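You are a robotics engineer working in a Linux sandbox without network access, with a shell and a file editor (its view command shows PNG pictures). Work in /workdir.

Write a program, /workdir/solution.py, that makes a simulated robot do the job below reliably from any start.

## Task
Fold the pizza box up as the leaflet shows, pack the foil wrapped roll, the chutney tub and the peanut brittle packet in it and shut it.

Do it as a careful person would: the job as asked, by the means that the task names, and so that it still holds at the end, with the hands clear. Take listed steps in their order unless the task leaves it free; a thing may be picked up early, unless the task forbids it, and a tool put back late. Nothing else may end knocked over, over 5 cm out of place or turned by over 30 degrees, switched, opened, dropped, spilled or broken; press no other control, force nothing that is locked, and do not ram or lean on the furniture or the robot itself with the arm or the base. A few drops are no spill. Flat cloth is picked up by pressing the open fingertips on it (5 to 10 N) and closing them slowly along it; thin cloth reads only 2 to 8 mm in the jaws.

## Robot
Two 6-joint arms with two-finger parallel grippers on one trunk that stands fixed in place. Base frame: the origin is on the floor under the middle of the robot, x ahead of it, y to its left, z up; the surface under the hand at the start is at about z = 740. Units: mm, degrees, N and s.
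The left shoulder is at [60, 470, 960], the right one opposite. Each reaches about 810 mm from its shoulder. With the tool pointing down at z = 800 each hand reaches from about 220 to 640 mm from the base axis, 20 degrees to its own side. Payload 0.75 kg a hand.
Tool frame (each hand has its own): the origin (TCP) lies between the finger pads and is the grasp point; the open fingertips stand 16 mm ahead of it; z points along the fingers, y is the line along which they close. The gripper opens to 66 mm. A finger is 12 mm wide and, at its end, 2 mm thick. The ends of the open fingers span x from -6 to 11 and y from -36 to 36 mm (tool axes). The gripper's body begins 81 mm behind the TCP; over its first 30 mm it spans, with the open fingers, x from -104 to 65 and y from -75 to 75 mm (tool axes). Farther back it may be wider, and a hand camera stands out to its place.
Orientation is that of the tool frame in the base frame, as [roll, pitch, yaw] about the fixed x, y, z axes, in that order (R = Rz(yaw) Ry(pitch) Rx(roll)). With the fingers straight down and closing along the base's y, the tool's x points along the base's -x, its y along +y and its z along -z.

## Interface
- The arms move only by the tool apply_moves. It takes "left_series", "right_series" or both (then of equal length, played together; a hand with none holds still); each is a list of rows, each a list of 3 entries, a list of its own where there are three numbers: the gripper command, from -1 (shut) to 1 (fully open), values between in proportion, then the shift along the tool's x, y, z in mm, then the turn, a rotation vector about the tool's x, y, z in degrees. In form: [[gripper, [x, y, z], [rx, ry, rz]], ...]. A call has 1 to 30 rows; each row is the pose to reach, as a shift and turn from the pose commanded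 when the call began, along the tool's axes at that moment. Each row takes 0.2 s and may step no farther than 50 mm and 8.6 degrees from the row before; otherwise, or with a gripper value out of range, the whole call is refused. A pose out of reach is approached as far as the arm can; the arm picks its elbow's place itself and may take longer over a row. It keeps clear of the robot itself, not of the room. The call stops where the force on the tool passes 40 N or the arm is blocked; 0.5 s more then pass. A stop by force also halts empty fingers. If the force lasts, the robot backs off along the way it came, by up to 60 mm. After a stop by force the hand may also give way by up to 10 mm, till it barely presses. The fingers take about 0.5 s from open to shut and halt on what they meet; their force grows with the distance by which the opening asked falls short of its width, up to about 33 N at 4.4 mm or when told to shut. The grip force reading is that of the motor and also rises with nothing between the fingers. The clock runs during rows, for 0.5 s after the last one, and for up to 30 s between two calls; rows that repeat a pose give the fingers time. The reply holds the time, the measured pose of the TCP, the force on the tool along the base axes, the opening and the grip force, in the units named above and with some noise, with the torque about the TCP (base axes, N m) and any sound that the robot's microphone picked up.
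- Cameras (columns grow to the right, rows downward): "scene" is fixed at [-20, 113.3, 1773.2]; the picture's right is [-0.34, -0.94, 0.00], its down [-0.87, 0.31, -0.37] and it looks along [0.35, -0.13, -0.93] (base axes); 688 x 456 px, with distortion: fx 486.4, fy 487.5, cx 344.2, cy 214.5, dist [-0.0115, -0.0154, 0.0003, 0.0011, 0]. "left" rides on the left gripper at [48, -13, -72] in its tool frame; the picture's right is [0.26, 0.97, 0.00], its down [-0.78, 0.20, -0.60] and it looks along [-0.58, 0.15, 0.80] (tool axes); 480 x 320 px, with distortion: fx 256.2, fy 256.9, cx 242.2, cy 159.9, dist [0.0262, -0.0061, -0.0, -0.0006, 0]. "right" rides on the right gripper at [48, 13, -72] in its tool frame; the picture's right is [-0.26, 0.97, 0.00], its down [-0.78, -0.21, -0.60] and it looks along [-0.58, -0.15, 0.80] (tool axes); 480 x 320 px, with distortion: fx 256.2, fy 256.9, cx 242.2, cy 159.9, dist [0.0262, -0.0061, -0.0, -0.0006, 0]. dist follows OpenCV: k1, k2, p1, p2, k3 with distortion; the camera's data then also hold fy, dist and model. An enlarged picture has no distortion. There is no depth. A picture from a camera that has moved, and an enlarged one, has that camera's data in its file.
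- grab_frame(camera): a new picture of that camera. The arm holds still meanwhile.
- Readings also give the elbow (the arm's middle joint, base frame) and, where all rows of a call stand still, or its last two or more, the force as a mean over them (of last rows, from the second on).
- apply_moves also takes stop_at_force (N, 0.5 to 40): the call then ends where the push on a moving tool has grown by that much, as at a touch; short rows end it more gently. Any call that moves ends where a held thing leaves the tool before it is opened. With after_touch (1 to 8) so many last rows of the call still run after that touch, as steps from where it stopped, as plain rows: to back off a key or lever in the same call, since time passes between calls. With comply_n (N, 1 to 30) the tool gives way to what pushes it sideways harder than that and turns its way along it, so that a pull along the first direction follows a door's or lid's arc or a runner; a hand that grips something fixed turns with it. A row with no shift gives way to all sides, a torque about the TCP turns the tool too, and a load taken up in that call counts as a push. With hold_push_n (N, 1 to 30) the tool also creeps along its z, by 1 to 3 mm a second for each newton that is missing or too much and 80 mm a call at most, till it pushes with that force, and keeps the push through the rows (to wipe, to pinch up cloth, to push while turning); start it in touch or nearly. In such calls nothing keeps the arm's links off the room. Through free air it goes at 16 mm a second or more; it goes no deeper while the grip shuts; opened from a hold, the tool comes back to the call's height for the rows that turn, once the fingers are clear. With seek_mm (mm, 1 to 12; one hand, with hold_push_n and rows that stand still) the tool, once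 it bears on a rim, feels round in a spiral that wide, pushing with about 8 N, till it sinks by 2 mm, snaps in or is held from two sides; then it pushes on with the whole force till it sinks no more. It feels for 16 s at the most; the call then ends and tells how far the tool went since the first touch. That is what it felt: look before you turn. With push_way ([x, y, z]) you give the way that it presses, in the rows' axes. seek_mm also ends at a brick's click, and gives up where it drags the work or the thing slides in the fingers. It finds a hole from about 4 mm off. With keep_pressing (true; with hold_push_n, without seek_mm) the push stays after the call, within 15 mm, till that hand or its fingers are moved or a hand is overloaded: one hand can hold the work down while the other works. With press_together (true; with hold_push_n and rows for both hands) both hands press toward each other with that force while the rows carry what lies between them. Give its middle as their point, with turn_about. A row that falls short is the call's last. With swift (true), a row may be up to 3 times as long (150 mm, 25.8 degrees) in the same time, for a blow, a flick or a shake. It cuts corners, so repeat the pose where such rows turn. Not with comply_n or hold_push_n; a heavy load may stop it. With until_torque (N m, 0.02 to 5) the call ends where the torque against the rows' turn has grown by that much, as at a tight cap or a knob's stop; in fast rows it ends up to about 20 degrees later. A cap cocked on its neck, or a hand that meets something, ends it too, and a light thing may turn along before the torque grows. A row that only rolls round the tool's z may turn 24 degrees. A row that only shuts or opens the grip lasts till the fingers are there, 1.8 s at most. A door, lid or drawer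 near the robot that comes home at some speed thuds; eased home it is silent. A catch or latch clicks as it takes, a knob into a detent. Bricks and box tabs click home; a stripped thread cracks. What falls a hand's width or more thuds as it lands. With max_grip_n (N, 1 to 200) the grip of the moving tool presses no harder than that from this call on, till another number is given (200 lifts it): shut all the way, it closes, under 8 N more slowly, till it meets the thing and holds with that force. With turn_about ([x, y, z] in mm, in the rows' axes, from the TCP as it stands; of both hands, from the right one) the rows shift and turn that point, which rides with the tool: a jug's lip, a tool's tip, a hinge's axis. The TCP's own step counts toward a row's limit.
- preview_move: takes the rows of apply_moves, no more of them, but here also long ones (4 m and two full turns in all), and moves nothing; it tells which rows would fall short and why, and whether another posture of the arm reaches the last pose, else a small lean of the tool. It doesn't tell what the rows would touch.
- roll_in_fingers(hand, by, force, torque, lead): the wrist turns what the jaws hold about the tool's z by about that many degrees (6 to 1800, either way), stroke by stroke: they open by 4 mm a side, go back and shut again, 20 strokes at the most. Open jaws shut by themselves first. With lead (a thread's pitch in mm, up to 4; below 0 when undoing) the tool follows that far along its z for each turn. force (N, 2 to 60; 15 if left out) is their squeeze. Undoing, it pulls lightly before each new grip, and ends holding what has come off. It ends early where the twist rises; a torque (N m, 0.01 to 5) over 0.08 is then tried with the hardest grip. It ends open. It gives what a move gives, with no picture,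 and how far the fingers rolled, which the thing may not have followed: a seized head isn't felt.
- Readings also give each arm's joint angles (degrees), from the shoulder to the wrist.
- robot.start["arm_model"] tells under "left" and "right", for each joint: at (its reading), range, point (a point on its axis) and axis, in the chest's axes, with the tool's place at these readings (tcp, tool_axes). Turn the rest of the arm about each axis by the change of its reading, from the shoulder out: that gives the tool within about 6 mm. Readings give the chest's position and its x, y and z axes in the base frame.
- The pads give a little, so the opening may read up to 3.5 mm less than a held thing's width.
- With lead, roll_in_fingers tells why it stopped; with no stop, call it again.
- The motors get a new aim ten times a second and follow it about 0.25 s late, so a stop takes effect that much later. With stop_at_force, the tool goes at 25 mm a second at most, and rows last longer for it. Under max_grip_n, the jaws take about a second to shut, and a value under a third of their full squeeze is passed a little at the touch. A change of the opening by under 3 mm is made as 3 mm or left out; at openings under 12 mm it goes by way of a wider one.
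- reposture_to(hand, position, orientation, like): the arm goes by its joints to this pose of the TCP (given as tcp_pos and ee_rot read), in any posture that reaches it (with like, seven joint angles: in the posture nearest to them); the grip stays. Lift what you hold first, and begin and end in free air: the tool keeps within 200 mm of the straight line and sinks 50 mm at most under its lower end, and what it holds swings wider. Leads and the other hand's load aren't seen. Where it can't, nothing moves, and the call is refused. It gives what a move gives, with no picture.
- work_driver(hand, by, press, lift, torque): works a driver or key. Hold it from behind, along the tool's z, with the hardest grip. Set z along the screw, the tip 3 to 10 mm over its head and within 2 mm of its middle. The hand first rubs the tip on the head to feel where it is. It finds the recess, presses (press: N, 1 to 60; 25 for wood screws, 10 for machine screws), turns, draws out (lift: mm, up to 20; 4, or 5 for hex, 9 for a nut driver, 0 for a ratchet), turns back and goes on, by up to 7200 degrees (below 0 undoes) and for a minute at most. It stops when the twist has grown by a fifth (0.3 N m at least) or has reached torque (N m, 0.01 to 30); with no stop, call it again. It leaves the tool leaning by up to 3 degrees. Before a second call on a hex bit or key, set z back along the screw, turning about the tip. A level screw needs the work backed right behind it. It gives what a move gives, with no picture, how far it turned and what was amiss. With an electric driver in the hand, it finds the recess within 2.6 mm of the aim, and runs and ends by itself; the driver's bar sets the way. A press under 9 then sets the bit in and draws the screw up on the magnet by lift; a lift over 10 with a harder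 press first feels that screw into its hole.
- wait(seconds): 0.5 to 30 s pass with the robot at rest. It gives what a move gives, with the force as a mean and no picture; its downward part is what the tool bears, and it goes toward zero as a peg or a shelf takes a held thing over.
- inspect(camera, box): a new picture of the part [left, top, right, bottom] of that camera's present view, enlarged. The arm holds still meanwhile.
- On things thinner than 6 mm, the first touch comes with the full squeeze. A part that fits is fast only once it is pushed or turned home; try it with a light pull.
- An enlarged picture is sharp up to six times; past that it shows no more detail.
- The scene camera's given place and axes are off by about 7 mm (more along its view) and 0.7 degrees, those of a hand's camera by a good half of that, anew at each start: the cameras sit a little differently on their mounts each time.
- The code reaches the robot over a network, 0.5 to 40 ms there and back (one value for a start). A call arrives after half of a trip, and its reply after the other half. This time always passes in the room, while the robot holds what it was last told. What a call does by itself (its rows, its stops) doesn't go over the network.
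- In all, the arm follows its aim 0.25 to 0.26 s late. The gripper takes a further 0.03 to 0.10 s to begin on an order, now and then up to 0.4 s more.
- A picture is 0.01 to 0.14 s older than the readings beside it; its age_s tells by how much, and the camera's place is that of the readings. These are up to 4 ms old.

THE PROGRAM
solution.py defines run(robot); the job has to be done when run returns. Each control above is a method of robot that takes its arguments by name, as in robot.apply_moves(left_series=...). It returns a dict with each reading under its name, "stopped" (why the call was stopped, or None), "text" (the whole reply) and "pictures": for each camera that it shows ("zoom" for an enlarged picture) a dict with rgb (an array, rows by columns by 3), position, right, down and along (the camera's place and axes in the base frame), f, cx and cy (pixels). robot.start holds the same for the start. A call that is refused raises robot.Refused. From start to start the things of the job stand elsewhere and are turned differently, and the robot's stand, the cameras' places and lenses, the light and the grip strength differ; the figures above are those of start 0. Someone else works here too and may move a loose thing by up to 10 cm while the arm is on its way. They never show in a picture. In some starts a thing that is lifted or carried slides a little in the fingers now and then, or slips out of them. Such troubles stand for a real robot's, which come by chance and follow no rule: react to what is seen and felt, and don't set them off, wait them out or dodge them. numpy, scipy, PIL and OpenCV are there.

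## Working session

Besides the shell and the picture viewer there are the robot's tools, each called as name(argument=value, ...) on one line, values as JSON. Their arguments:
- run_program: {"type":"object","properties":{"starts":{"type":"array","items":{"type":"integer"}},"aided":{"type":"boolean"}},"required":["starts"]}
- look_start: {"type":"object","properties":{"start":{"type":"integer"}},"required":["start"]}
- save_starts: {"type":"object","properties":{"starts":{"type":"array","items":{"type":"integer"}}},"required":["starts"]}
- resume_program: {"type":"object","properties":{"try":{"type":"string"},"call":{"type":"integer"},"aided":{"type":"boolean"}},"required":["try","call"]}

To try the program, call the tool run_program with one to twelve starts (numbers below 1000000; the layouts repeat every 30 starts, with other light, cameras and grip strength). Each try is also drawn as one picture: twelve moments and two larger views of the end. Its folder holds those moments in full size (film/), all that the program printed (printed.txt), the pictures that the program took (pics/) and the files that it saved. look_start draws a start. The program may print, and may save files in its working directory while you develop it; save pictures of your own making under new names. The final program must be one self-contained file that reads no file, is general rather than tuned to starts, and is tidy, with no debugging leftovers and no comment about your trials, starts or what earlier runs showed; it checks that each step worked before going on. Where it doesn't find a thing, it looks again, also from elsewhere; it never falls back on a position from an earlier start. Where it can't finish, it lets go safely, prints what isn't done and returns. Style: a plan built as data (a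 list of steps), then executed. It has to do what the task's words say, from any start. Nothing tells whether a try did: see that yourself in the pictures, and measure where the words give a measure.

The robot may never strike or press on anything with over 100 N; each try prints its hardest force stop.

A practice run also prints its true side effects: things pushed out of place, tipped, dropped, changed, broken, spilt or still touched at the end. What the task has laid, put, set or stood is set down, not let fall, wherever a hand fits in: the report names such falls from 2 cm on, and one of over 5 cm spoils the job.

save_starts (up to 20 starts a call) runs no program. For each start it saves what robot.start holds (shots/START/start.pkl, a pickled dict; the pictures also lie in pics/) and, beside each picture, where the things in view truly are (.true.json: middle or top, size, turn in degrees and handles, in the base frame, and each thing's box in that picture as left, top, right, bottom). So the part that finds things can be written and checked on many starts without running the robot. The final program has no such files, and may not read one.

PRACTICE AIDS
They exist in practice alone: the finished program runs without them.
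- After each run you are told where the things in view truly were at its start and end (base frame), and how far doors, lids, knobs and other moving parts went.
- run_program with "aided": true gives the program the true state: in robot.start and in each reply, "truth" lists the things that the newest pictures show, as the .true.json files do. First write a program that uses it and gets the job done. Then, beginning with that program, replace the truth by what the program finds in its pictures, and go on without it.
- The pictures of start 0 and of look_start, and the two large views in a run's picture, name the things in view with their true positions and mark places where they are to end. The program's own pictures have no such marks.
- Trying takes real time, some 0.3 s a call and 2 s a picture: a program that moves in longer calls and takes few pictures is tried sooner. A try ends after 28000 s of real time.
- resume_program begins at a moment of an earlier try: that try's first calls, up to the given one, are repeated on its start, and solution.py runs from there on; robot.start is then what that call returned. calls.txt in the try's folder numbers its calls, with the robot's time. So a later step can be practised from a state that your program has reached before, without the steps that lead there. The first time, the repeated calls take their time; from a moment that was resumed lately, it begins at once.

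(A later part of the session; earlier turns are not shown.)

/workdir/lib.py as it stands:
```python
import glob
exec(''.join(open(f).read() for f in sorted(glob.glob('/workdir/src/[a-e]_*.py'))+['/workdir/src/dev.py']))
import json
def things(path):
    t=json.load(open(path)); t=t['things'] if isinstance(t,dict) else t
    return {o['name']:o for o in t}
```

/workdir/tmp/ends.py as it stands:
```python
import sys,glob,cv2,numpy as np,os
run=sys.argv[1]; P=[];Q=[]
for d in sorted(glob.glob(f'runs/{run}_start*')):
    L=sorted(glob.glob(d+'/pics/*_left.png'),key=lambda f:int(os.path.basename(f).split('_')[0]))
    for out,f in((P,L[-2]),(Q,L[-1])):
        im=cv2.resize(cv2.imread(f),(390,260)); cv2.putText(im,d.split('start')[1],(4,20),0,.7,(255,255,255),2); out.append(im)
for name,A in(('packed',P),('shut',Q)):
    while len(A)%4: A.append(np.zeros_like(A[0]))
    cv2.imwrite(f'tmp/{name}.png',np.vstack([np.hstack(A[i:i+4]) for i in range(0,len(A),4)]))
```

run_program(starts=[222,223,224,225,226,227,228,229,230,231,232,233], aided=true)

```text
start 222: the program ran to its end; ended at 2070 s after 927 calls; force stops 0; side effects: none; picture: runs/146_start222/film.png
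truly, at the start (base frame, mm): pizza box middle [351.0, -114.0, 741.0], turned 169.0 degrees; foil wrapped roll middle [561.0, 99.0, 752.0], turned -66.0 degrees; pizza box inside top [350.0, -116.0, 743.0], turned 169.0 degrees; chutney tub middle [433.0, 130.0, 752.0], turned 48.0 degrees; peanut brittle packet middle [314.0, 213.0, 749.0], turned 140.0 degrees; pizza box inner wall middle [384.0, 52.0, 741.0], turned to -0.0 degrees (shut 90.0, open 0.0); pizza box wall top middle [379.0, 24.0, 741.0], turned to -0.0 degrees (shut 90.0, open 0.0); pizza box right front ear middle [268.0, 18.0, 741.0], turned to -0.0 degrees (shut 90.0, open 0.0); pizza box front wall middle [373.0, -4.0, 741.0], turned to -0.0 degrees (shut 90.0, open 0.0); pizza box back wall middle [328.0, -224.0, 741.0], turned to -0.0 degrees (shut 90.0, open 0.0); pizza box right side middle [246.0, -93.0, 741.0], turned to -0.0 degrees (shut 90.0, open 0.0); pizza box right back ear middle [224.0, -202.0, 741.0], turned to 0.0 degrees (shut 90.0, open 0.0); pizza box left side middle [456.0, -135.0, 741.0], turned to -0.0 degrees (shut 90.0, open 0.0); pizza box left back ear middle [433.0, -245.0, 741.0], turned to 0.0 degrees (shut 90.0, open 0.0); pizza box left front ear middle [478.0, -25.0, 741.0], turned to -0.0 degrees (shut 90.0, open 0.0); pizza box lid middle [307.0, -329.0, 741.0], turned to 0.0 degrees (shut 90.0, open 0.0)
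truly, at the end (base frame, mm): pizza box middle [369.0, 44.0, 741.0], turned 179.0 degrees; pizza box wall top middle [371.0, 127.0, 792.0], turned to 90.9 degrees (shut 90.0, open 0.0); pizza box right front ear middle [318.0, 128.0, 767.0], turned to 89.6 degrees (shut 90.0, open 0.0); pizza box front wall middle [371.0, 131.0, 767.0], turned to 89.5 degrees (shut 90.0, open 0.0)
truly, parts that move: pizza box inner wall turns from 90 (shut) to 0 (open) degrees: -0 at the start, -0 to 142.1 on the way, 89.6 at the end; pizza box wall top turns from 90 (shut) to 0 (open) degrees: -0 at the start, -0.6 to 94 on the way, 90.9 at the end; pizza box right front ear turns from 90 (shut) to 0 (open) degrees: -0 at the start, -11.7 to 143.7 on the way, 89.6 at the end; pizza box front wall turns from 90 (shut) to 0 (open) degrees: -0 at the start, -0.2 to 90.6 on the way, 89.5 at the end; pizza box back wall turns from 90 (shut) to 0 (open) degrees: -0 at the start, -1.2 to 90.5 on the way, 87.5 at the end; pizza box right side turns from 90 (shut) to 0 (open) degrees: -0 at the start, -0 to 140.2 on the way, 89.5 at the end; pizza box right back ear turns from 90 (shut) to 0 (open) degrees: 0 at the start, -11.7 to 146.4 on the way, 89.4 at the end; pizza box left side turns from 90 (shut) to 0 (open) degrees: -0 at the start, -0 to 140.7 on the way, 89.4 at the end

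start 223: the program ran to its end; ended at 2110 s after 949 calls; force stops 0; side effects: none; picture: runs/146_start223/film.png
truly, at the start (base frame, mm): pizza box middle [279.0, -183.0, 741.0], turned -154.0 degrees; foil wrapped roll middle [420.0, 125.0, 752.0], turned -85.0 degrees; pizza box inside top [280.0, -184.0, 743.0], turned -154.0 degrees; chutney tub middle [400.0, 248.0, 752.0], turned 36.0 degrees; peanut brittle packet middle [286.0, 116.0, 749.0], turned -137.0 degrees; pizza box front wall middle [230.0, -82.0, 741.0], turned to -0.0 degrees (shut 90.0, open 0.0); pizza box left front ear middle [326.0, -34.0, 741.0], turned to -0.0 degrees (shut 90.0, open 0.0); pizza box wall top middle [217.0, -56.0, 741.0], turned to -0.0 degrees (shut 90.0, open 0.0); pizza box inner wall middle [205.0, -30.0, 741.0], turned to -0.0 degrees (shut 90.0, open 0.0); pizza box left side middle [376.0, -135.0, 741.0], turned to -0.0 degrees (shut 90.0, open 0.0); pizza box right side middle [183.0, -230.0, 741.0], turned to 0.0 degrees (shut 90.0, open 0.0); pizza box back wall middle [329.0, -283.0, 741.0], turned to -0.0 degrees (shut 90.0, open 0.0); pizza box left back ear middle [425.0, -236.0, 741.0], turned to 0.0 degrees (shut 90.0, open 0.0); pizza box right back ear middle [233.0, -330.0, 741.0], turned to 0.0 degrees (shut 90.0, open 0.0); pizza box lid middle [376.0, -379.0, 741.0], turned to 0.0 degrees (shut 90.0, open 0.0); pizza box left lid wing middle [464.0, -340.0, 741.0], turned to 0.0 degrees (shut 90.0, open 0.0)
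truly, at the end (base frame, mm): pizza box middle [375.0, 47.0, 741.0], turned 180.0 degrees; leaflet middle [615.0, -354.0, 873.0], turned -90.0 degrees; pizza box wall top middle [375.0, 130.0, 792.0], turned to 91.8 degrees (shut 90.0, open 0.0); pizza box right front ear middle [323.0, 130.0, 767.0], turned to 89.6 degrees (shut 90.0, open 0.0); pizza box front wall middle [375.0, 133.0, 767.0], turned to 89.5 degrees (shut 90.0, open 0.0)
truly, parts that move: pizza box front wall turns from 90 (shut) to 0 (open) degrees: -0 at the start, -0.3 to 90.6 on the way, 89.5 at the end; pizza box left front ear turns from 90 (shut) to 0 (open) degrees: -0 at the start, -9.9 to 145.3 on the way, 89.6 at the end; pizza box wall top turns from 90 (shut) to 0 (open) degrees: -0 at the start, -0.8 to 94.1 on the way, 91.8 at the end; pizza box inner wall turns from 90 (shut) to 0 (open) degrees: -0 at the start, -0 to 139.6 on the way, 88.7 at the end; pizza box left side turns from 90 (shut) to 0 (open) degrees: -0 at the start, -0 to 139.4 on the way, 89.5 at the end; pizza box right side turns from 90 (shut) to 0 (open) degrees: 0 at the start, 0 to 141.4 on the way, 89.5 at the end; pizza box back wall turns from 90 (shut) to 0 (open) degrees: -0 at the start, -1.1 to 90.5 on the way, 87.6 at the end; pizza box left back ear turns from 90 (shut) to 0 (open) degrees: 0 at the start, -9.9 to 144.8 on the way, 89.4 at the end

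start 224: the program ran to its end; ended at 2082 s after 883 calls; force stops 0; side effects: none; picture: runs/146_start224/film.png
truly, at the start (base frame, mm): pizza box middle [409.0, -250.0, 741.0], turned -150.0 degrees; foil wrapped roll middle [494.0, 48.0, 752.0], turned -174.0 degrees; pizza box inside top [410.0, -251.0, 743.0], turned -150.0 degrees; chutney tub middle [293.0, -22.0, 752.0], turned 48.0 degrees; peanut brittle packet middle [476.0, 177.0, 749.0], turned -72.0 degrees; pizza box front wall middle [354.0, -152.0, 741.0], turned to -0.0 degrees (shut 90.0, open 0.0); pizza box wall top middle [340.0, -127.0, 741.0], turned to -0.0 degrees (shut 90.0, open 0.0); pizza box inner wall middle [325.0, -102.0, 741.0], turned to -0.0 degrees (shut 90.0, open 0.0); pizza box left front ear middle [447.0, -99.0, 741.0], turned to -0.0 degrees (shut 90.0, open 0.0); pizza box right front ear middle [261.0, -205.0, 741.0], turned to -0.0 degrees (shut 90.0, open 0.0); pizza box left side middle [503.0, -197.0, 741.0], turned to -0.0 degrees (shut 90.0, open 0.0); pizza box right side middle [316.0, -303.0, 741.0], turned to -0.0 degrees (shut 90.0, open 0.0); pizza box back wall middle [465.0, -347.0, 741.0], turned to -0.0 degrees (shut 90.0, open 0.0); pizza box left back ear middle [558.0, -294.0, 741.0], turned to 0.0 degrees (shut 90.0, open 0.0); pizza box right back ear middle [372.0, -400.0, 741.0], turned to 0.0 degrees (shut 90.0, open 0.0); leaflet middle [712.0, -281.0, 873.0], turned -74.0 degrees
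truly, at the end (base frame, mm): pizza box middle [376.0, 45.0, 741.0], turned 179.0 degrees; pizza box wall top middle [378.0, 128.0, 793.0], turned to 90.2 degrees (shut 90.0, open 0.0); pizza box right front ear middle [325.0, 129.0, 767.0], turned to 89.6 degrees (shut 90.0, open 0.0); pizza box front wall middle [378.0, 131.0, 767.0], turned to 89.5 degrees (shut 90.0, open 0.0)
truly, parts that move: pizza box front wall turns from 90 (shut) to 0 (open) degrees: -0 at the start, -0.2 to 90.6 on the way, 89.5 at the end; pizza box wall top turns from 90 (shut) to 0 (open) degrees: -0 at the start, -0.4 to 94.1 on the way, 90.2 at the end; pizza box inner wall turns from 90 (shut) to 0 (open) degrees: -0 at the start, -0 to 143.2 on the way, 90.2 at the end; pizza box left front ear turns from 90 (shut) to 0 (open) degrees: -0 at the start, -18.4 to 144.8 on the way, 89.6 at the end; pizza box right front ear turns from 90 (shut) to 0 (open) degrees: -0 at the start, -7.5 to 146.1 on the way, 89.6 at the end; pizza box left side turns from 90 (shut) to 0 (open) degrees: -0 at the start, -0 to 142.9 on the way, 89.3 at the end; pizza box right side turns from 90 (shut) to 0 (open) degrees: -0 at the start, -0 to 138.2 on the way, 89.3 at the end; pizza box back wall turns from 90 (shut) to 0 (open) degrees: -0 at the start, -1.2 to 90.5 on the way, 89.2 at the end

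start 225: the program ran to its end; ended at 1957 s after 883 calls; force stops 0; side effects: none; picture: runs/146_start225/film.png
truly, at the start (base frame, mm): pizza box middle [326.0, -214.0, 741.0], turned 176.0 degrees; foil wrapped roll middle [442.0, 170.0, 752.0], turned -71.0 degrees; pizza box inside top [326.0, -216.0, 743.0], turned 176.0 degrees; chutney tub middle [386.0, 30.0, 752.0], turned -7.0 degrees; peanut brittle packet middle [248.0, 192.0, 749.0], turned -26.0 degrees; pizza box front wall middle [334.0, -102.0, 741.0], turned to -0.0 degrees (shut 90.0, open 0.0); pizza box wall top middle [336.0, -73.0, 741.0], turned to -0.0 degrees (shut 90.0, open 0.0); pizza box inner wall middle [337.0, -45.0, 741.0], turned to -0.0 degrees (shut 90.0, open 0.0); pizza box right front ear middle [227.0, -95.0, 741.0], turned to -0.0 degrees (shut 90.0, open 0.0); pizza box right side middle [220.0, -207.0, 741.0], turned to -0.0 degrees (shut 90.0, open 0.0); pizza box left front ear middle [441.0, -109.0, 741.0], turned to -0.0 degrees (shut 90.0, open 0.0); pizza box left side middle [433.0, -221.0, 741.0], turned to -0.0 degrees (shut 90.0, open 0.0); pizza box back wall middle [319.0, -326.0, 741.0], turned to -0.0 degrees (shut 90.0, open 0.0); pizza box left back ear middle [426.0, -333.0, 741.0], turned to 0.0 degrees (shut 90.0, open 0.0); leaflet middle [626.0, -267.0, 873.0], turned -99.0 degrees; pizza box lid middle [312.0, -433.0, 741.0], turned to 0.0 degrees (shut 90.0, open 0.0)
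truly, at the end (base frame, mm): pizza box wall top middle [369.0, 134.0, 792.0], turned to 90.7 degrees (shut 90.0, open 0.0); pizza box front wall middle [369.0, 137.0, 767.0], turned to 89.5 degrees (shut 90.0, open 0.0); pizza box inner wall middle [369.0, 131.0, 767.0], turned to 89.8 degrees (shut 90.0, open 0.0); pizza box lid flap middle [369.0, 126.0, 771.0], turned to 85.8 degrees (shut 90.0, open 0.0)
truly, parts that move: pizza box front wall turns from 90 (shut) to 0 (open) degrees: -0 at the start, -0.2 to 90.7 on the way, 89.5 at the end; pizza box wall top turns from 90 (shut) to 0 (open) degrees: -0 at the start, -0.6 to 92.3 on the way, 90.7 at the end; pizza box inner wall turns from 90 (shut) to 0 (open) degrees: -0 at the start, -0 to 139.7 on the way, 89.8 at the end; pizza box right front ear turns from 90 (shut) to 0 (open) degrees: -0 at the start, -13 to 145.1 on the way, 89.6 at the end; pizza box right side turns from 90 (shut) to 0 (open) degrees: -0 at the start, -0 to 140.9 on the way, 89.4 at the end; pizza box left front ear turns from 90 (shut) to 0 (open) degrees: -0 at the start, -10.1 to 144.5 on the way, 89.6 at the end; pizza box left side turns from 90 (shut) to 0 (open) degrees: -0 at the start, -0 to 139.5 on the way, 89.4 at the end; pizza box back wall turns from 90 (shut) to 0 (open) degrees: -0 at the start, -1.3 to 90.5 on the way, 87.5 at the end

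start 226: the program ran to its end; ended at 2095 s after 952 calls; force stops 0; side effects: none; picture: runs/146_start226/film.png
truly, at the start (base frame, mm): pizza box middle [300.0, -158.0, 741.0], turned 169.0 degrees; foil wrapped roll middle [477.0, 59.0, 752.0], turned -162.0 degrees; pizza box inside top [299.0, -159.0, 743.0], turned 169.0 degrees; chutney tub middle [277.0, 141.0, 752.0], turned -104.0 degrees; peanut brittle packet middle [492.0, 228.0, 749.0], turned 106.0 degrees; pizza box left side middle [405.0, -178.0, 741.0], turned to -0.0 degrees (shut 90.0, open 0.0); pizza box left back ear middle [383.0, -288.0, 741.0], turned to 0.0 degrees (shut 90.0, open 0.0); pizza box back wall middle [278.0, -268.0, 741.0], turned to -0.0 degrees (shut 90.0, open 0.0); pizza box left front ear middle [426.0, -68.0, 741.0], turned to -0.0 degrees (shut 90.0, open 0.0); pizza box inner wall middle [332.0, 9.0, 741.0], turned to -0.0 degrees (shut 90.0, open 0.0); pizza box front wall middle [321.0, -47.0, 741.0], turned to -0.0 degrees (shut 90.0, open 0.0); pizza box wall top middle [327.0, -19.0, 741.0], turned to -0.0 degrees (shut 90.0, open 0.0); pizza box right side middle [195.0, -137.0, 741.0], turned to -0.0 degrees (shut 90.0, open 0.0); pizza box left lid wing middle [352.0, -395.0, 741.0], turned to 0.0 degrees (shut 90.0, open 0.0); pizza box right back ear middle [173.0, -247.0, 741.0], turned to 0.0 degrees (shut 90.0, open 0.0); pizza box lid middle [258.0, -373.0, 741.0], turned to 0.0 degrees (shut 90.0, open 0.0)
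truly, at the end (base frame, mm): pizza box middle [379.0, 42.0, 741.0], turned -180.0 degrees; pizza box wall top middle [379.0, 126.0, 792.0], turned to 92.6 degrees (shut 90.0, open 0.0); pizza box right front ear middle [326.0, 126.0, 767.0], turned to 89.6 degrees (shut 90.0, open 0.0); pizza box front wall middle [379.0, 129.0, 767.0], turned to 89.5 degrees (shut 90.0, open 0.0)
truly, parts that move: pizza box left side turns from 90 (shut) to 0 (open) degrees: -0 at the start, -0 to 142.2 on the way, 89.6 at the end; pizza box left back ear turns from 90 (shut) to 0 (open) degrees: 0 at the start, -16.2 to 144.7 on the way, 89.4 at the end; pizza box back wall turns from 90 (shut) to 0 (open) degrees: -0 at the start, -1.1 to 90.5 on the way, 87.5 at the end; pizza box left front ear turns from 90 (shut) to 0 (open) degrees: -0 at the start, -16.3 to 145.1 on the way, 89.6 at the end; pizza box inner wall turns from 90 (shut) to 0 (open) degrees: -0 at the start, -0 to 140.6 on the way, 87.8 at the end; pizza box front wall turns from 90 (shut) to 0 (open) degrees: -0 at the start, -0.2 to 90.6 on the way, 89.5 at the end; pizza box wall top turns from 90 (shut) to 0 (open) degrees: -0 at the start, -0.5 to 93.5 on the way, 92.6 at the end; pizza box right side turns from 90 (shut) to 0 (open) degrees: -0 at the start, -0 to 142.1 on the way, 89.6 at the end

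start 227: the program ran to its end; ended at 2012 s after 888 calls; force stops 0; side effects: none; picture: runs/146_start227/film.png
truly, at the start (base frame, mm): pizza box middle [390.0, -135.0, 741.0], turned 153.0 degrees; foil wrapped roll middle [609.0, 164.0, 752.0], turned 8.0 degrees; pizza box inside top [389.0, -136.0, 743.0], turned 153.0 degrees; chutney tub middle [403.0, 207.0, 752.0], turned -120.0 degrees; peanut brittle packet middle [313.0, 93.0, 749.0], turned -36.0 degrees; pizza box right front ear middle [345.0, 14.0, 741.0], turned to -0.0 degrees (shut 90.0, open 0.0); pizza box inner wall middle [466.0, 17.0, 741.0], turned to -0.0 degrees (shut 90.0, open 0.0); pizza box wall top middle [454.0, -9.0, 741.0], turned to -0.0 degrees (shut 90.0, open 0.0); pizza box front wall middle [441.0, -34.0, 741.0], turned to -0.0 degrees (shut 90.0, open 0.0); pizza box right side middle [294.0, -86.0, 741.0], turned to -0.0 degrees (shut 90.0, open 0.0); pizza box right back ear middle [244.0, -186.0, 741.0], turned to 0.0 degrees (shut 90.0, open 0.0); pizza box left front ear middle [536.0, -82.0, 741.0], turned to -0.0 degrees (shut 90.0, open 0.0); pizza box back wall middle [340.0, -235.0, 741.0], turned to -0.0 degrees (shut 90.0, open 0.0); pizza box right lid wing middle [203.0, -290.0, 741.0], turned to 0.0 degrees (shut 90.0, open 0.0); pizza box left side middle [486.0, -183.0, 741.0], turned to -0.0 degrees (shut 90.0, open 0.0); pizza box lid middle [291.0, -330.0, 741.0], turned to -0.0 degrees (shut 90.0, open 0.0)
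truly, at the end (base frame, mm): pizza box wall top middle [373.0, 129.0, 792.0], turned to 93.8 degrees (shut 90.0, open 0.0); pizza box front wall middle [373.0, 133.0, 767.0], turned to 89.5 degrees (shut 90.0, open 0.0)
truly, parts that move: pizza box right front ear turns from 90 (shut) to 0 (open) degrees: -0 at the start, -11.5 to 142.6 on the way, 89.6 at the end; pizza box inner wall turns from 90 (shut) to 0 (open) degrees: -0 at the start, -0 to 140 on the way, 86.7 at the end; pizza box wall top turns from 90 (shut) to 0 (open) degrees: -0 at the start, -0.5 to 93.8 on the way, 93.8 at the end; pizza box front wall turns from 90 (shut) to 0 (open) degrees: -0 at the start, -0.2 to 90.5 on the way, 89.5 at the end; pizza box right side turns from 90 (shut) to 0 (open) degrees: -0 at the start, -0 to 140.2 on the way, 89.7 at the end; pizza box right back ear turns from 90 (shut) to 0 (open) degrees: 0 at the start, -11.5 to 144.1 on the way, 89.4 at the end; pizza box left front ear turns from 90 (shut) to 0 (open) degrees: -0 at the start, -10.3 to 144.9 on the way, 89.6 at the end; pizza box back wall turns from 90 (shut) to 0 (open) degrees: -0 at the start, -1 to 90.5 on the way, 87.6 at the end

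start 228: the program ran to its end; ended at 2056 s after 939 calls; force stops 1, the hardest at 40 N; side effects: none; picture: runs/146_start228/film.png
truly, at the start (base frame, mm): pizza box middle [249.0, -238.0, 741.0], turned 170.0 degrees; foil wrapped roll middle [535.0, 38.0, 752.0], turned 145.0 degrees; pizza box inside top [249.0, -240.0, 743.0], turned 170.0 degrees; chutney tub middle [449.0, -65.0, 752.0], turned -12.0 degrees; peanut brittle packet middle [262.0, 76.0, 749.0], turned -91.0 degrees; pizza box left back ear middle [335.0, -367.0, 741.0], turned to 0.0 degrees (shut 90.0, open 0.0); pizza box left side middle [355.0, -257.0, 741.0], turned to -0.0 degrees (shut 90.0, open 0.0); pizza box back wall middle [229.0, -349.0, 741.0], turned to -0.0 degrees (shut 90.0, open 0.0); pizza box left lid wing middle [305.0, -474.0, 741.0], turned to 0.0 degrees (shut 90.0, open 0.0); pizza box left front ear middle [374.0, -146.0, 741.0], turned to -0.0 degrees (shut 90.0, open 0.0); pizza box lid middle [211.0, -454.0, 741.0], turned to 0.0 degrees (shut 90.0, open 0.0); leaflet middle [661.0, -312.0, 873.0], turned -72.0 degrees; pizza box front wall middle [269.0, -128.0, 741.0], turned to -0.0 degrees (shut 90.0, open 0.0); pizza box inner wall middle [279.0, -71.0, 741.0], turned to -0.0 degrees (shut 90.0, open 0.0); pizza box wall top middle [274.0, -99.0, 741.0], turned to -0.0 degrees (shut 90.0, open 0.0); pizza box lid flap middle [193.0, -555.0, 741.0], turned to 0.0 degrees (shut 90.0, open 0.0)
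truly, at the end (base frame, mm): pizza box middle [369.0, 58.0, 741.0], turned 180.0 degrees; pizza box wall top middle [369.0, 142.0, 792.0], turned to 92.1 degrees (shut 90.0, open 0.0); pizza box right front ear middle [316.0, 142.0, 767.0], turned to 89.6 degrees (shut 90.0, open 0.0); pizza box front wall middle [369.0, 145.0, 767.0], turned to 89.5 degrees (shut 90.0, open 0.0); pizza box inner wall middle [369.0, 139.0, 767.0], turned to 88.4 degrees (shut 90.0, open 0.0); pizza box lid flap middle [369.0, 134.0, 770.0], turned to 85.5 degrees (shut 90.0, open 0.0)
truly, parts that move: pizza box left back ear turns from 90 (shut) to 0 (open) degrees: 0 at the start, -12.8 to 145 on the way, 89.4 at the end; pizza box left side turns from 90 (shut) to 0 (open) degrees: -0 at the start, -0 to 140.8 on the way, 89.5 at the end; pizza box back wall turns from 90 (shut) to 0 (open) degrees: -0 at the start, -1.2 to 90.5 on the way, 87.7 at the end; pizza box left lid wing turns from 90 (shut) to 0 (open) degrees: 0 at the start, 0 to 153.4 on the way, 89.8 at the end; pizza box left front ear turns from 90 (shut) to 0 (open) degrees: -0 at the start, -12.8 to 145.3 on the way, 89.6 at the end; pizza box lid turns from 90 (shut) to 0 (open) degrees: 0 at the start, -3 to 92.9 on the way, 92.9 at the end; pizza box front wall turns from 90 (shut) to 0 (open) degrees: -0 at the start, -0.2 to 90.6 on the way, 89.5 at the end; pizza box inner wall turns from 90 (shut) to 0 (open) degrees: -0 at the start, -0 to 139.8 on the way, 88.4 at the end

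start 229: the program ran to its end; ended at 1902 s after 849 calls; force stops 0; side effects: none; picture: runs/146_start229/film.png
truly, at the start (base frame, mm): pizza box middle [368.0, -287.0, 741.0], turned 170.0 degrees; foil wrapped roll middle [445.0, 5.0, 752.0], turned -2.0 degrees; pizza box inside top [367.0, -289.0, 743.0], turned 170.0 degrees; chutney tub middle [433.0, 195.0, 752.0], turned 159.0 degrees; peanut brittle packet middle [304.0, 11.0, 749.0], turned -35.0 degrees; pizza box back wall middle [348.0, -397.0, 741.0], turned to -0.0 degrees (shut 90.0, open 0.0); pizza box right side middle [262.0, -268.0, 741.0], turned to -0.0 degrees (shut 90.0, open 0.0); pizza box right back ear middle [243.0, -378.0, 741.0], turned to 0.0 degrees (shut 90.0, open 0.0); pizza box left side middle [473.0, -306.0, 741.0], turned to -0.0 degrees (shut 90.0, open 0.0); pizza box left back ear middle [453.0, -416.0, 741.0], turned to 0.0 degrees (shut 90.0, open 0.0); pizza box front wall middle [387.0, -176.0, 741.0], turned to -0.0 degrees (shut 90.0, open 0.0); pizza box lid middle [329.0, -503.0, 741.0], turned to 0.0 degrees (shut 90.0, open 0.0); pizza box right front ear middle [282.0, -157.0, 741.0], turned to -0.0 degrees (shut 90.0, open 0.0); pizza box wall top middle [393.0, -148.0, 741.0], turned to -0.0 degrees (shut 90.0, open 0.0); pizza box inner wall middle [398.0, -120.0, 741.0], turned to -0.0 degrees (shut 90.0, open 0.0); pizza box left front ear middle [493.0, -195.0, 741.0], turned to -0.0 degrees (shut 90.0, open 0.0)
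truly, at the end (base frame, mm): pizza box wall top middle [368.0, 133.0, 792.0], turned to 91.5 degrees (shut 90.0, open 0.0); pizza box right front ear middle [316.0, 133.0, 767.0], turned to 89.6 degrees (shut 90.0, open 0.0); pizza box front wall middle [368.0, 136.0, 767.0], turned to 89.5 degrees (shut 90.0, open 0.0)
truly, parts that move: pizza box back wall turns from 90 (shut) to 0 (open) degrees: -0 at the start, -1.3 to 90.5 on the way, 87.5 at the end; pizza box right side turns from 90 (shut) to 0 (open) degrees: -0 at the start, -0 to 142 on the way, 89.4 at the end; pizza box right back ear turns from 90 (shut) to 0 (open) degrees: 0 at the start, -16 to 146.5 on the way, 89.5 at the end; pizza box left side turns from 90 (shut) to 0 (open) degrees: -0 at the start, -0 to 142 on the way, 89.4 at the end; pizza box left back ear turns from 90 (shut) to 0 (open) degrees: 0 at the start, -15.3 to 144.8 on the way, 89.5 at the end; pizza box front wall turns from 90 (shut) to 0 (open) degrees: -0 at the start, -0.2 to 90.6 on the way, 89.5 at the end; pizza box lid turns from 90 (shut) to 0 (open) degrees: 0 at the start, -0.3 to 93 on the way, 92.9 at the end; pizza box right front ear turns from 90 (shut) to 0 (open) degrees: -0 at the start, -16.1 to 143.1 on the way, 89.6 at the end

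start 230: the program ran to its end; ended at 1934 s after 867 calls; force stops 0; side effects: none; picture: runs/146_start230/film.png
truly, at the start (base frame, mm): pizza box middle [410.0, -189.0, 741.0], turned 170.0 degrees; foil wrapped roll middle [364.0, 114.0, 752.0], turned -62.0 degrees; pizza box inside top [410.0, -191.0, 743.0], turned 170.0 degrees; chutney tub middle [270.0, 116.0, 752.0], turned -24.0 degrees; peanut brittle packet middle [470.0, 146.0, 749.0], turned 8.0 degrees; pizza box right side middle [305.0, -171.0, 741.0], turned to -0.0 degrees (shut 90.0, open 0.0); pizza box back wall middle [391.0, -300.0, 741.0], turned to -0.0 degrees (shut 90.0, open 0.0); pizza box right back ear middle [286.0, -281.0, 741.0], turned to 0.0 degrees (shut 90.0, open 0.0); pizza box front wall middle [430.0, -78.0, 741.0], turned to -0.0 degrees (shut 90.0, open 0.0); pizza box right front ear middle [324.0, -60.0, 741.0], turned to -0.0 degrees (shut 90.0, open 0.0); pizza box left side middle [516.0, -208.0, 741.0], turned to -0.0 degrees (shut 90.0, open 0.0); pizza box left back ear middle [496.0, -318.0, 741.0], turned to 0.0 degrees (shut 90.0, open 0.0); pizza box wall top middle [435.0, -50.0, 741.0], turned to -0.0 degrees (shut 90.0, open 0.0); pizza box lid middle [373.0, -405.0, 741.0], turned to 0.0 degrees (shut 90.0, open 0.0); pizza box right lid wing middle [277.0, -392.0, 741.0], turned to 0.0 degrees (shut 90.0, open 0.0); pizza box inner wall middle [440.0, -22.0, 741.0], turned to -0.0 degrees (shut 90.0, open 0.0)
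truly, at the end (base frame, mm): pizza box middle [374.0, 54.0, 741.0], turned 180.0 degrees; pizza box wall top middle [374.0, 137.0, 792.0], turned to 93.1 degrees (shut 90.0, open 0.0); pizza box right front ear middle [321.0, 137.0, 767.0], turned to 89.6 degrees (shut 90.0, open 0.0); pizza box front wall middle [374.0, 141.0, 767.0], turned to 89.5 degrees (shut 90.0, open 0.0); pizza box inner wall middle [374.0, 134.0, 767.0], turned to 87.4 degrees (shut 90.0, open 0.0); pizza box lid flap middle [374.0, 129.0, 770.0], turned to 85.6 degrees (shut 90.0, open 0.0)
truly, parts that move: pizza box right side turns from 90 (shut) to 0 (open) degrees: -0 at the start, -0 to 138.7 on the way, 89.6 at the end; pizza box back wall turns from 90 (shut) to 0 (open) degrees: -0 at the start, -1.2 to 90.5 on the way, 87.5 at the end; pizza box right back ear turns from 90 (shut) to 0 (open) degrees: 0 at the start, -8.5 to 144.1 on the way, 89.5 at the end; pizza box front wall turns from 90 (shut) to 0 (open) degrees: -0 at the start, -0.2 to 90.6 on the way, 89.5 at the end; pizza box right front ear turns from 90 (shut) to 0 (open) degrees: -0 at the start, -8.5 to 143.5 on the way, 89.6 at the end; pizza box left side turns from 90 (shut) to 0 (open) degrees: -0 at the start, -0 to 142.7 on the way, 89.6 at the end; pizza box left back ear turns from 90 (shut) to 0 (open) degrees: 0 at the start, -17.7 to 144.3 on the way, 89.5 at the end; pizza box wall top turns from 90 (shut) to 0 (open) degrees: -0 at the start, -0.4 to 93.8 on the way, 93.1 at the end

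start 231: the program ran to its end; ended at 1954 s after 889 calls; force stops 1, the hardest at 40 N; side effects: none; picture: runs/146_start231/film.png
truly, at the start (base frame, mm): pizza box middle [455.0, -211.0, 741.0], turned 150.0 degrees; foil wrapped roll middle [615.0, 104.0, 752.0], turned -63.0 degrees; pizza box inside top [454.0, -213.0, 743.0], turned 150.0 degrees; chutney tub middle [504.0, 83.0, 752.0], turned 119.0 degrees; peanut brittle packet middle [387.0, 126.0, 749.0], turned -120.0 degrees; pizza box back wall middle [398.0, -308.0, 741.0], turned to -0.0 degrees (shut 90.0, open 0.0); pizza box right back ear middle [306.0, -254.0, 741.0], turned to 0.0 degrees (shut 90.0, open 0.0); pizza box right side middle [362.0, -157.0, 741.0], turned to -0.0 degrees (shut 90.0, open 0.0); pizza box right front ear middle [419.0, -60.0, 741.0], turned to -0.0 degrees (shut 90.0, open 0.0); pizza box lid middle [344.0, -401.0, 741.0], turned to 0.0 degrees (shut 90.0, open 0.0); pizza box left back ear middle [491.0, -362.0, 741.0], turned to 0.0 degrees (shut 90.0, open 0.0); pizza box right lid wing middle [259.0, -355.0, 741.0], turned to 0.0 degrees (shut 90.0, open 0.0); pizza box left side middle [547.0, -265.0, 741.0], turned to -0.0 degrees (shut 90.0, open 0.0); pizza box front wall middle [511.0, -114.0, 741.0], turned to -0.0 degrees (shut 90.0, open 0.0); pizza box left lid wing middle [426.0, -452.0, 741.0], turned to 0.0 degrees (shut 90.0, open 0.0); pizza box wall top middle [526.0, -89.0, 741.0], turned to -0.0 degrees (shut 90.0, open 0.0)
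truly, at the end (base frame, mm): pizza box middle [376.0, 48.0, 741.0], turned 180.0 degrees; pizza box wall top middle [377.0, 131.0, 792.0], turned to 91.9 degrees (shut 90.0, open 0.0); pizza box right front ear middle [324.0, 131.0, 767.0], turned to 89.6 degrees (shut 90.0, open 0.0); pizza box front wall middle [377.0, 134.0, 767.0], turned to 89.5 degrees (shut 90.0, open 0.0)
truly, parts that move: pizza box back wall turns from 90 (shut) to 0 (open) degrees: -0 at the start, -1 to 90.5 on the way, 87.5 at the end; pizza box right back ear turns from 90 (shut) to 0 (open) degrees: 0 at the start, -12.3 to 148.5 on the way, 89.4 at the end; pizza box right side turns from 90 (shut) to 0 (open) degrees: -0 at the start, -0 to 140.5 on the way, 89.5 at the end; pizza box right front ear turns from 90 (shut) to 0 (open) degrees: -0 at the start, -12.3 to 143.2 on the way, 89.6 at the end; pizza box lid turns from 90 (shut) to 0 (open) degrees: 0 at the start, -0.1 to 92.9 on the way, 92.9 at the end; pizza box left back ear turns from 90 (shut) to 0 (open) degrees: 0 at the start, -12 to 144.4 on the way, 89.4 at the end; pizza box right lid wing turns from 90 (shut) to 0 (open) degrees: 0 at the start, 0 to 157.4 on the way, 89.4 at the end; pizza box left side turns from 90 (shut) to 0 (open) degrees: -0 at the start, -0 to 140.4 on the way, 89.5 at the end

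start 232: the program ran to its end; ended at 2052 s after 913 calls; force stops 2, the hardest at 43 N; side effects: none; picture: runs/146_start232/film.png
truly, at the start (base frame, mm): pizza box middle [350.0, -183.0, 741.0], turned -170.0 degrees; foil wrapped roll middle [442.0, 111.0, 752.0], turned 55.0 degrees; pizza box inside top [350.0, -185.0, 743.0], turned -170.0 degrees; chutney tub middle [325.0, 107.0, 752.0], turned 16.0 degrees; peanut brittle packet middle [276.0, 205.0, 749.0], turned -27.0 degrees; pizza box inner wall middle [321.0, -16.0, 741.0], turned to -0.0 degrees (shut 90.0, open 0.0); pizza box back wall middle [369.0, -294.0, 741.0], turned to -0.0 degrees (shut 90.0, open 0.0); pizza box right side middle [244.0, -201.0, 741.0], turned to -0.0 degrees (shut 90.0, open 0.0); pizza box left side middle [455.0, -165.0, 741.0], turned to -0.0 degrees (shut 90.0, open 0.0); pizza box wall top middle [326.0, -44.0, 741.0], turned to -0.0 degrees (shut 90.0, open 0.0); pizza box right back ear middle [263.0, -311.0, 741.0], turned to 0.0 degrees (shut 90.0, open 0.0); pizza box left back ear middle [474.0, -275.0, 741.0], turned to 0.0 degrees (shut 90.0, open 0.0); pizza box left front ear middle [436.0, -54.0, 741.0], turned to -0.0 degrees (shut 90.0, open 0.0); pizza box front wall middle [331.0, -72.0, 741.0], turned to -0.0 degrees (shut 90.0, open 0.0); pizza box lid middle [387.0, -399.0, 741.0], turned to 0.0 degrees (shut 90.0, open 0.0); leaflet middle [641.0, -224.0, 873.0], turned -79.0 degrees
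truly, at the end (base frame, mm): pizza box middle [372.0, 43.0, 741.0], turned 179.0 degrees; pizza box wall top middle [373.0, 127.0, 792.0], turned to 90.7 degrees (shut 90.0, open 0.0); pizza box right front ear middle [321.0, 127.0, 767.0], turned to 89.6 degrees (shut 90.0, open 0.0); pizza box front wall middle [373.0, 130.0, 767.0], turned to 89.5 degrees (shut 90.0, open 0.0)
truly, parts that move: pizza box inner wall turns from 90 (shut) to 0 (open) degrees: -0 at the start, -0 to 142.6 on the way, 89.8 at the end; pizza box back wall turns from 90 (shut) to 0 (open) degrees: -0 at the start, -1.1 to 90.5 on the way, 87.5 at the end; pizza box right side turns from 90 (shut) to 0 (open) degrees: -0 at the start, -0 to 139.2 on the way, 89.3 at the end; pizza box left side turns from 90 (shut) to 0 (open) degrees: -0 at the start, -0 to 140.8 on the way, 89.3 at the end; pizza box wall top turns from 90 (shut) to 0 (open) degrees: -0 at the start, -0.6 to 90.7 on the way, 90.7 at the end; pizza box right back ear turns from 90 (shut) to 0 (open) degrees: 0 at the start, -9.5 to 146.3 on the way, 89.5 at the end; pizza box left back ear turns from 90 (shut) to 0 (open) degrees: 0 at the start, -12.8 to 144.4 on the way, 89.4 at the end; pizza box left front ear turns from 90 (shut) to 0 (open) degrees: -0 at the start, -12.8 to 146.4 on the way, 89.6 at the end

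start 233: the program ran to its end; ended at 1875 s after 850 calls; force stops 0; side effects: none; picture: runs/146_start233/film.png
truly, at the start (base frame, mm): pizza box middle [290.0, -130.0, 741.0], turned -175.0 degrees; foil wrapped roll middle [568.0, 60.0, 752.0], turned -70.0 degrees; pizza box inside top [290.0, -131.0, 743.0], turned -175.0 degrees; chutney tub middle [457.0, 94.0, 752.0], turned -70.0 degrees; peanut brittle packet middle [312.0, 272.0, 749.0], turned -179.0 degrees; pizza box left side middle [397.0, -120.0, 741.0], turned to -0.0 degrees (shut 90.0, open 0.0); pizza box back wall middle [300.0, -242.0, 741.0], turned to -0.0 degrees (shut 90.0, open 0.0); pizza box left back ear middle [407.0, -231.0, 741.0], turned to 0.0 degrees (shut 90.0, open 0.0); pizza box front wall middle [280.0, -18.0, 741.0], turned to -0.0 degrees (shut 90.0, open 0.0); pizza box left front ear middle [387.0, -8.0, 741.0], turned to -0.0 degrees (shut 90.0, open 0.0); pizza box inner wall middle [275.0, 39.0, 741.0], turned to -0.0 degrees (shut 90.0, open 0.0); pizza box right side middle [183.0, -139.0, 741.0], turned to -0.0 degrees (shut 90.0, open 0.0); pizza box wall top middle [277.0, 11.0, 741.0], turned to -0.0 degrees (shut 90.0, open 0.0); pizza box right back ear middle [194.0, -251.0, 741.0], turned to 0.0 degrees (shut 90.0, open 0.0); pizza box right front ear middle [173.0, -27.0, 741.0], turned to -0.0 degrees (shut 90.0, open 0.0); pizza box lid middle [310.0, -348.0, 741.0], turned to 0.0 degrees (shut 90.0, open 0.0)
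truly, at the end (base frame, mm): pizza box middle [374.0, 48.0, 741.0], turned -180.0 degrees; pizza box wall top middle [374.0, 132.0, 792.0], turned to 91.1 degrees (shut 90.0, open 0.0); pizza box right front ear middle [321.0, 131.0, 767.0], turned to 89.6 degrees (shut 90.0, open 0.0); pizza box front wall middle [374.0, 135.0, 767.0], turned to 89.5 degrees (shut 90.0, open 0.0)
truly, parts that move: pizza box left side turns from 90 (shut) to 0 (open) degrees: -0 at the start, -0 to 142 on the way, 89.4 at the end; pizza box back wall turns from 90 (shut) to 0 (open) degrees: -0 at the start, -1 to 90.5 on the way, 87.5 at the end; pizza box left back ear turns from 90 (shut) to 0 (open) degrees: 0 at the start, -15.5 to 144.8 on the way, 89.4 at the end; pizza box front wall turns from 90 (shut) to 0 (open) degrees: -0 at the start, -0.2 to 90.7 on the way, 89.5 at the end; pizza box left front ear turns from 90 (shut) to 0 (open) degrees: -0 at the start, -15.6 to 144.2 on the way, 89.6 at the end; pizza box inner wall turns from 90 (shut) to 0 (open) degrees: -0 at the start, -0 to 142.8 on the way, 89.4 at the end; pizza box right side turns from 90 (shut) to 0 (open) degrees: -0 at the start, -0 to 141.6 on the way, 89.4 at the end; pizza box wall top turns from 90 (shut) to 0 (open) degrees: -0 at the start, -0.3 to 92.5 on the way, 91.1 at the end
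```

```bash
cd /workdir; for d in runs/146_start*; do echo "# $d $(grep -E '^(DONE|FAILED)' $d/log.txt | cut -c1-80) | retries: $(grep -oE '^== [0-9]+\.[2-9]' $d/log.txt | cut -c4- | tr '\n' ' ')"; grep -E "TROUBLE|CLEAR" $d/log.txt | cut -c1-130;  awk '/== 17.1/,/== 19.1/' $d/log.txt | grep -E " up r|upright|flat r| end r" | sed -E 's/ [rl] [-0-9, ]+ e [-0-9,]+ w [0-9. ]+\|//; s/(nbe|fbe|top|inner|ns|fs|nfe|ffe|nw|fw|flap)=[-0-9]+ //g; s/[0-9]+,[0-9]+,7[0-9]+ -?[0-9] t[0-9] //' | tr '\n' ';'; awk '/== 18.1/,/== 19.1/' $d/log.txt | grep look | tail -1 | sed -E 's/.* e[-0-9,]+//' ; done
```

```text
# runs/146_start222 DONE call 927 | retries: 
581 up lid=18 ;591 upright back=90 lid=11 ;606 end lid=2 ;608 flat back=0 lid=-0 ; back=2 lid=1
# runs/146_start223 DONE call 949 | retries: 
560 up lid=10 ;571 upright back=90 lid=1 ;586 end lid=-3 ;588 flat back=0 lid=-0 ; back=0
# runs/146_start224 DONE call 883 | retries: 5.2 
TROUBLE 147 the box does not slide into place
560 up lid=10 ;571 upright back=90 lid=3 ;586 end lid=-2 ;588 flat back=0 lid=-0 ; back=1
# runs/146_start225 DONE call 883 | retries: 
512 up lid=11 ;523 upright back=90 lid=1 ;538 end lid=-3 ;540 flat back=0 lid=-0 ; back=0
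# runs/146_start226 DONE call 952 | retries: 9.2 26.2 
TROUBLE 866 the fingers missed the peanut brittle packet
589 up lid=22 ;599 upright back=90 lid=18 ;614 end lid=2 ;616 flat back=0 lid=-0 ; back=1 lid=3
# runs/146_start227 DONE call 888 | retries: 
534 up lid=16 ;544 upright back=90 lid=10 ;559 end lid=2 ;561 flat back=0 lid=-0 ; back=1 lid=2
# runs/146_start228 DONE call 939 | retries: 2.2 17.2 26.2 
TROUBLE 38 stopped in row 8 (left hand): the held thing left the tool
TROUBLE 538 stopped in row 9 (right hand): the force on the tool passed its limit at 40 N (the readings are from after the stop)
TROUBLE 852 the fingers missed the peanut brittle packet
557 up lid=11 ;568 upright back=90 lid=2 ;583 end lid=-3 ;585 flat back=0 lid=-0 ; back=0
# runs/146_start229 DONE call 849 | retries: 
504 up lid=22 ;514 upright back=90 lid=18 ;529 end lid=2 ;531 flat back=0 lid=-0 ; back=2 lid=2
# runs/146_start230 DONE call 867 | retries: 
510 up lid=23 ;520 upright back=90 lid=20 ;535 end lid=2 ;537 flat back=0 lid=-0 ; back=3 lid=3
# runs/146_start231 DONE call 889 | retries: 5.2 
TROUBLE 94 stopped in row 29 (right hand): the force on the tool passed its limit at 40 N (the readings are from after the stop)
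536 up lid=15 ;546 upright back=90 lid=9 ;561 end lid=1 ;563 flat back=0 ; back=-1
# runs/146_start232 DONE call 913 | retries: 2.2 4.2 17.2 17.3 
TROUBLE 38 stopped in row 5 (left hand): the held thing left the tool
TROUBLE 83 stopped in row 6 (left hand): the held thing left the tool
TROUBLE 545 stopped in row 9 (right hand): the force on the tool passed its limit at 42 N (the readings are from after the stop)
TROUBLE 560 stopped in row 9 (right hand): the force on the tool passed its limit at 43 N (the readings are from after the stop)
580 up lid=16 ;590 upright back=90 lid=13 ;605 end lid=2 ;607 flat back=0 lid=-0 ; back=2 lid=2
# runs/146_start233 DONE call 850 | retries: 
515 up lid=17 ;525 upright back=90 lid=10 ;540 end lid=2 ;542 flat back=0 lid=-0 ; back=1 lid=3
```

```bash
cd /workdir && python3 tmp/ends.py 146 | cut -c1-200
```

```text
(no output)
```

```bash
cd /workdir && for s in 228 232; do sed -n '/== 17.1/,/== 18.1/p' runs/146_start$s/log.txt | cut -c1-170; done; cat tmp/calls.py | head -20; cat tmp/ends.py | head -30
```

```text
== 17.1 fold the back wall up (call 499, 1077s)
506 grip 52.0 r 1,-301,1 0,-347,-1 e 0,-7,-1 w 46.1 12.0 | 373,59,742 1 t0 
507 18 46.3 r 2,-299,2 1,-342,15 e 2,-8,-1 w 44.6 10.7 | 373,61,742 1 t0 flap=23 
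514 look 98/93 374,64,1 e3,-5,-1 ffe=90/90 flap=8/7
522 grip 51.3 r 0,-294,1 -1,-342,-1 e 0,-1,-2 w 49.0 11.7 | 371,69,742 2 t0 flap=7 
523 31 46.6 r 0,-297,2 0,-334,24 e 0,-4,-1 w 43.6 8.0 | flap=44 
530 look 98/91 374,70,2 e3,-5,-0 flap=20/20
533 pin l -33,12,3 27,12,3 e -3,2,-3 w 59.8 0.0 | 371,75,741 2 t0 
534 look 98 374,71,2 e3,-4,-0 ns=90/90 fs=90/89 fbe=84/82
STOP 538 stopped in row 9 (right hand): the force on the tool passed its limit at 40 N (the readings are from after the
TROUBLE 538 stopped in row 9 (right hand): the force on the tool passed its limit at 40 N (the readings are from after the stop)
543 look 99 99 99 99 374,71,2 e3,-4,-0
== 17.2 fold the back wall up (call 543, 1171s)
547 pin l -33,11,3 27,11,3 e -3,1,-3 w 59.8 0.0 | 
548 look 98 374,70,2 e3,-5,-0
553 under r 0,-284,47 0,-330,0 e 0,-2,-2 w 65.9 0.1 | flap=20 
555 flap r 0,-312,47 0,-314,46 e 0,2,1 w 2.2 31.4 | lid=5 flap=33 
557 up r -1,-190,207 -1,-192,207 e -1,3,-2 w 2.2 19.0 | 371,74,741 2 t0 lid=11 nbe=87 fbe=87 flap=28 
561 look 96 32 80 374,70,2 e3,-4,-0 back=22/21 fbe=84/85
566 pushed r 28,-97,70 -23,-96,70 e 2,-3,-2 w 50.8 0.1 | back=84 lid=6 nbe=89 fbe=89 
568 upright r 30,-91,45 -21,-91,45 e 5,-3,1 w 51.1 0.3 | 371,75,741 2 t0 back=90 lid=2 
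575 look 98 97 98 375,70,2 e3,-5,-0 back=40
== 18.1 lay the lid back on the table (call 575, 1259s)
== 17.1 fold the back wall up (call 507, 1120s)
515 grip 52.0 r 1,-305,1 0,-349,-1 e 0,-10,-1 w 44.4 7.3 | 377,55,741 0 t0 
516 18 46.3 r 2,-301,2 2,-342,15 e 2,-9,-1 w 42.8 11.7 | 377,58,742 0 t0 flap=23 
523 look 95/98 376,67,0 e0,0,0 ffe=90/90 flap=8/7
529 grip 51.3 r 1,-293,1 0,-343,-1 e 1,-1,-2 w 49.7 10.5 | 376,66,741 0 t0 flap=7 
530 30 47.3 r 1,-296,2 0,-334,24 e 1,-4,-1 w 44.1 9.4 | 376,66,742 0 t0 flap=45 
537 look 94/95 376,70,1 e0,-1,-0 flap=21/20
540 pin l -31,10,4 29,10,4 e -1,0,-2 w 59.8 0.1 | 376,71,741 1 t0 
541 look 97 376,70,0 e0,-1,-1 ns=89/89 fs=90/89 nbe=85/79 fbe=83/78
STOP 545 stopped in row 9 (right hand): the force on the tool passed its limit at 42 N (the readings are from after the
TROUBLE 545 stopped in row 9 (right hand): the force on the tool passed its limit at 42 N (the readings are from after the stop)
550 look 95 95 95 95 95 375,70,1 e1,-1,-0
== 17.2 fold the back wall up (call 550, 1213s)
554 pin l -31,11,4 29,11,4 e -1,1,-2 w 59.9 0.0 | 374,71,741 1 t0 
555 look 98 375,70,1 e1,-1,-0
STOP 560 stopped in row 9 (right hand): the force on the tool passed its limit at 43 N (the readings are from after the
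TROUBLE 560 stopped in row 9 (right hand): the force on the tool passed its limit at 43 N (the readings are from after the stop)
565 look 95 95 95 95 374,70,1 e1,-1,-0
== 17.3 fold the back wall up (call 565, 1246s)
569 pin l -31,11,4 29,11,4 e -1,1,-2 w 60.1 0.1 | 373,71,741 1 t0 
570 look 98 373,70,1 e0,-1,-0
576 under r 0,-283,49 0,-329,3 e 0,-1,1 w 65.9 0.0 | flap=20 
578 flap r 1,-311,50 1,-312,48 e 1,3,3 w 2.1 20.6 | lid=5 flap=33 
580 up r -2,-190,209 -2,-192,209 e -2,3,0 w 2.1 21.0 | 372,70,742 0 t1 top=78 inner=101 lid=16 nbe=86 fbe=86 flap=26 
584 look 96 27 88 372,69,0 e0,-1,-1 top=90/78 inner=90/101 back=22/18 lid=5/9 nbe=85/85 fbe=83/84
588 pushed r 28,-97,70 -23,-97,70 e 2,-4,-2 w 50.8 0.0 | 372,70,741 1 t0 back=78 lid=20 nbe=89 fbe=89 
590 upright r 30,-89,46 -21,-89,46 e 5,-1,2 w 50.8 0.0 | back=90 lid=13 
597 look 95 94 53 373,69,0 e1,-1,-1 back=42 lid=8
== 18.1 lay the lid back on the table (call 597, 1335s)
import sys; sys.path.insert(0,'/workdir')
from lib import *
calls=pickle.load(open(glob.glob(f'runs/{sys.argv[1]}/calls.pkl')[0],'rb')); h=sys.argv[2]
for n in range(int(sys.argv[3]),int(sys.argv[4])+1):
    name,kw,r=calls[n-1]
    if h+'_tcp_pos' in r: print(n,name[:5],len(kw.get(h+'_series',[])),r[h+'_tcp_pos'],r[h+'_ee_rot'],'F',r[h+'_contact_force'],'w',r[h+'_grip_width'],r[h+'_grip_force'],(r.get('stopped') or '')[:30])
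import sys,glob,cv2,numpy as np,os
run=sys.argv[1]; P=[];Q=[]
for d in sorted(glob.glob(f'runs/{run}_start*')):
    L=sorted(glob.glob(d+'/pics/*_left.png'),key=lambda f:int(os.path.basename(f).split('_')[0]))
    for out,f in((P,L[-2]),(Q,L[-1])):
        im=cv2.resize(cv2.imread(f),(390,260)); cv2.putText(im,d.split('start')[1],(4,20),0,.7,(255,255,255),2); out.append(im)
for name,A in(('packed',P),('shut',Q)):
    while len(A)%4: A.append(np.zeros_like(A[0]))
    cv2.imwrite(f'tmp/{name}.png',np.vstack([np.hstack(A[i:i+4]) for i in range(0,len(A),4)]))
```

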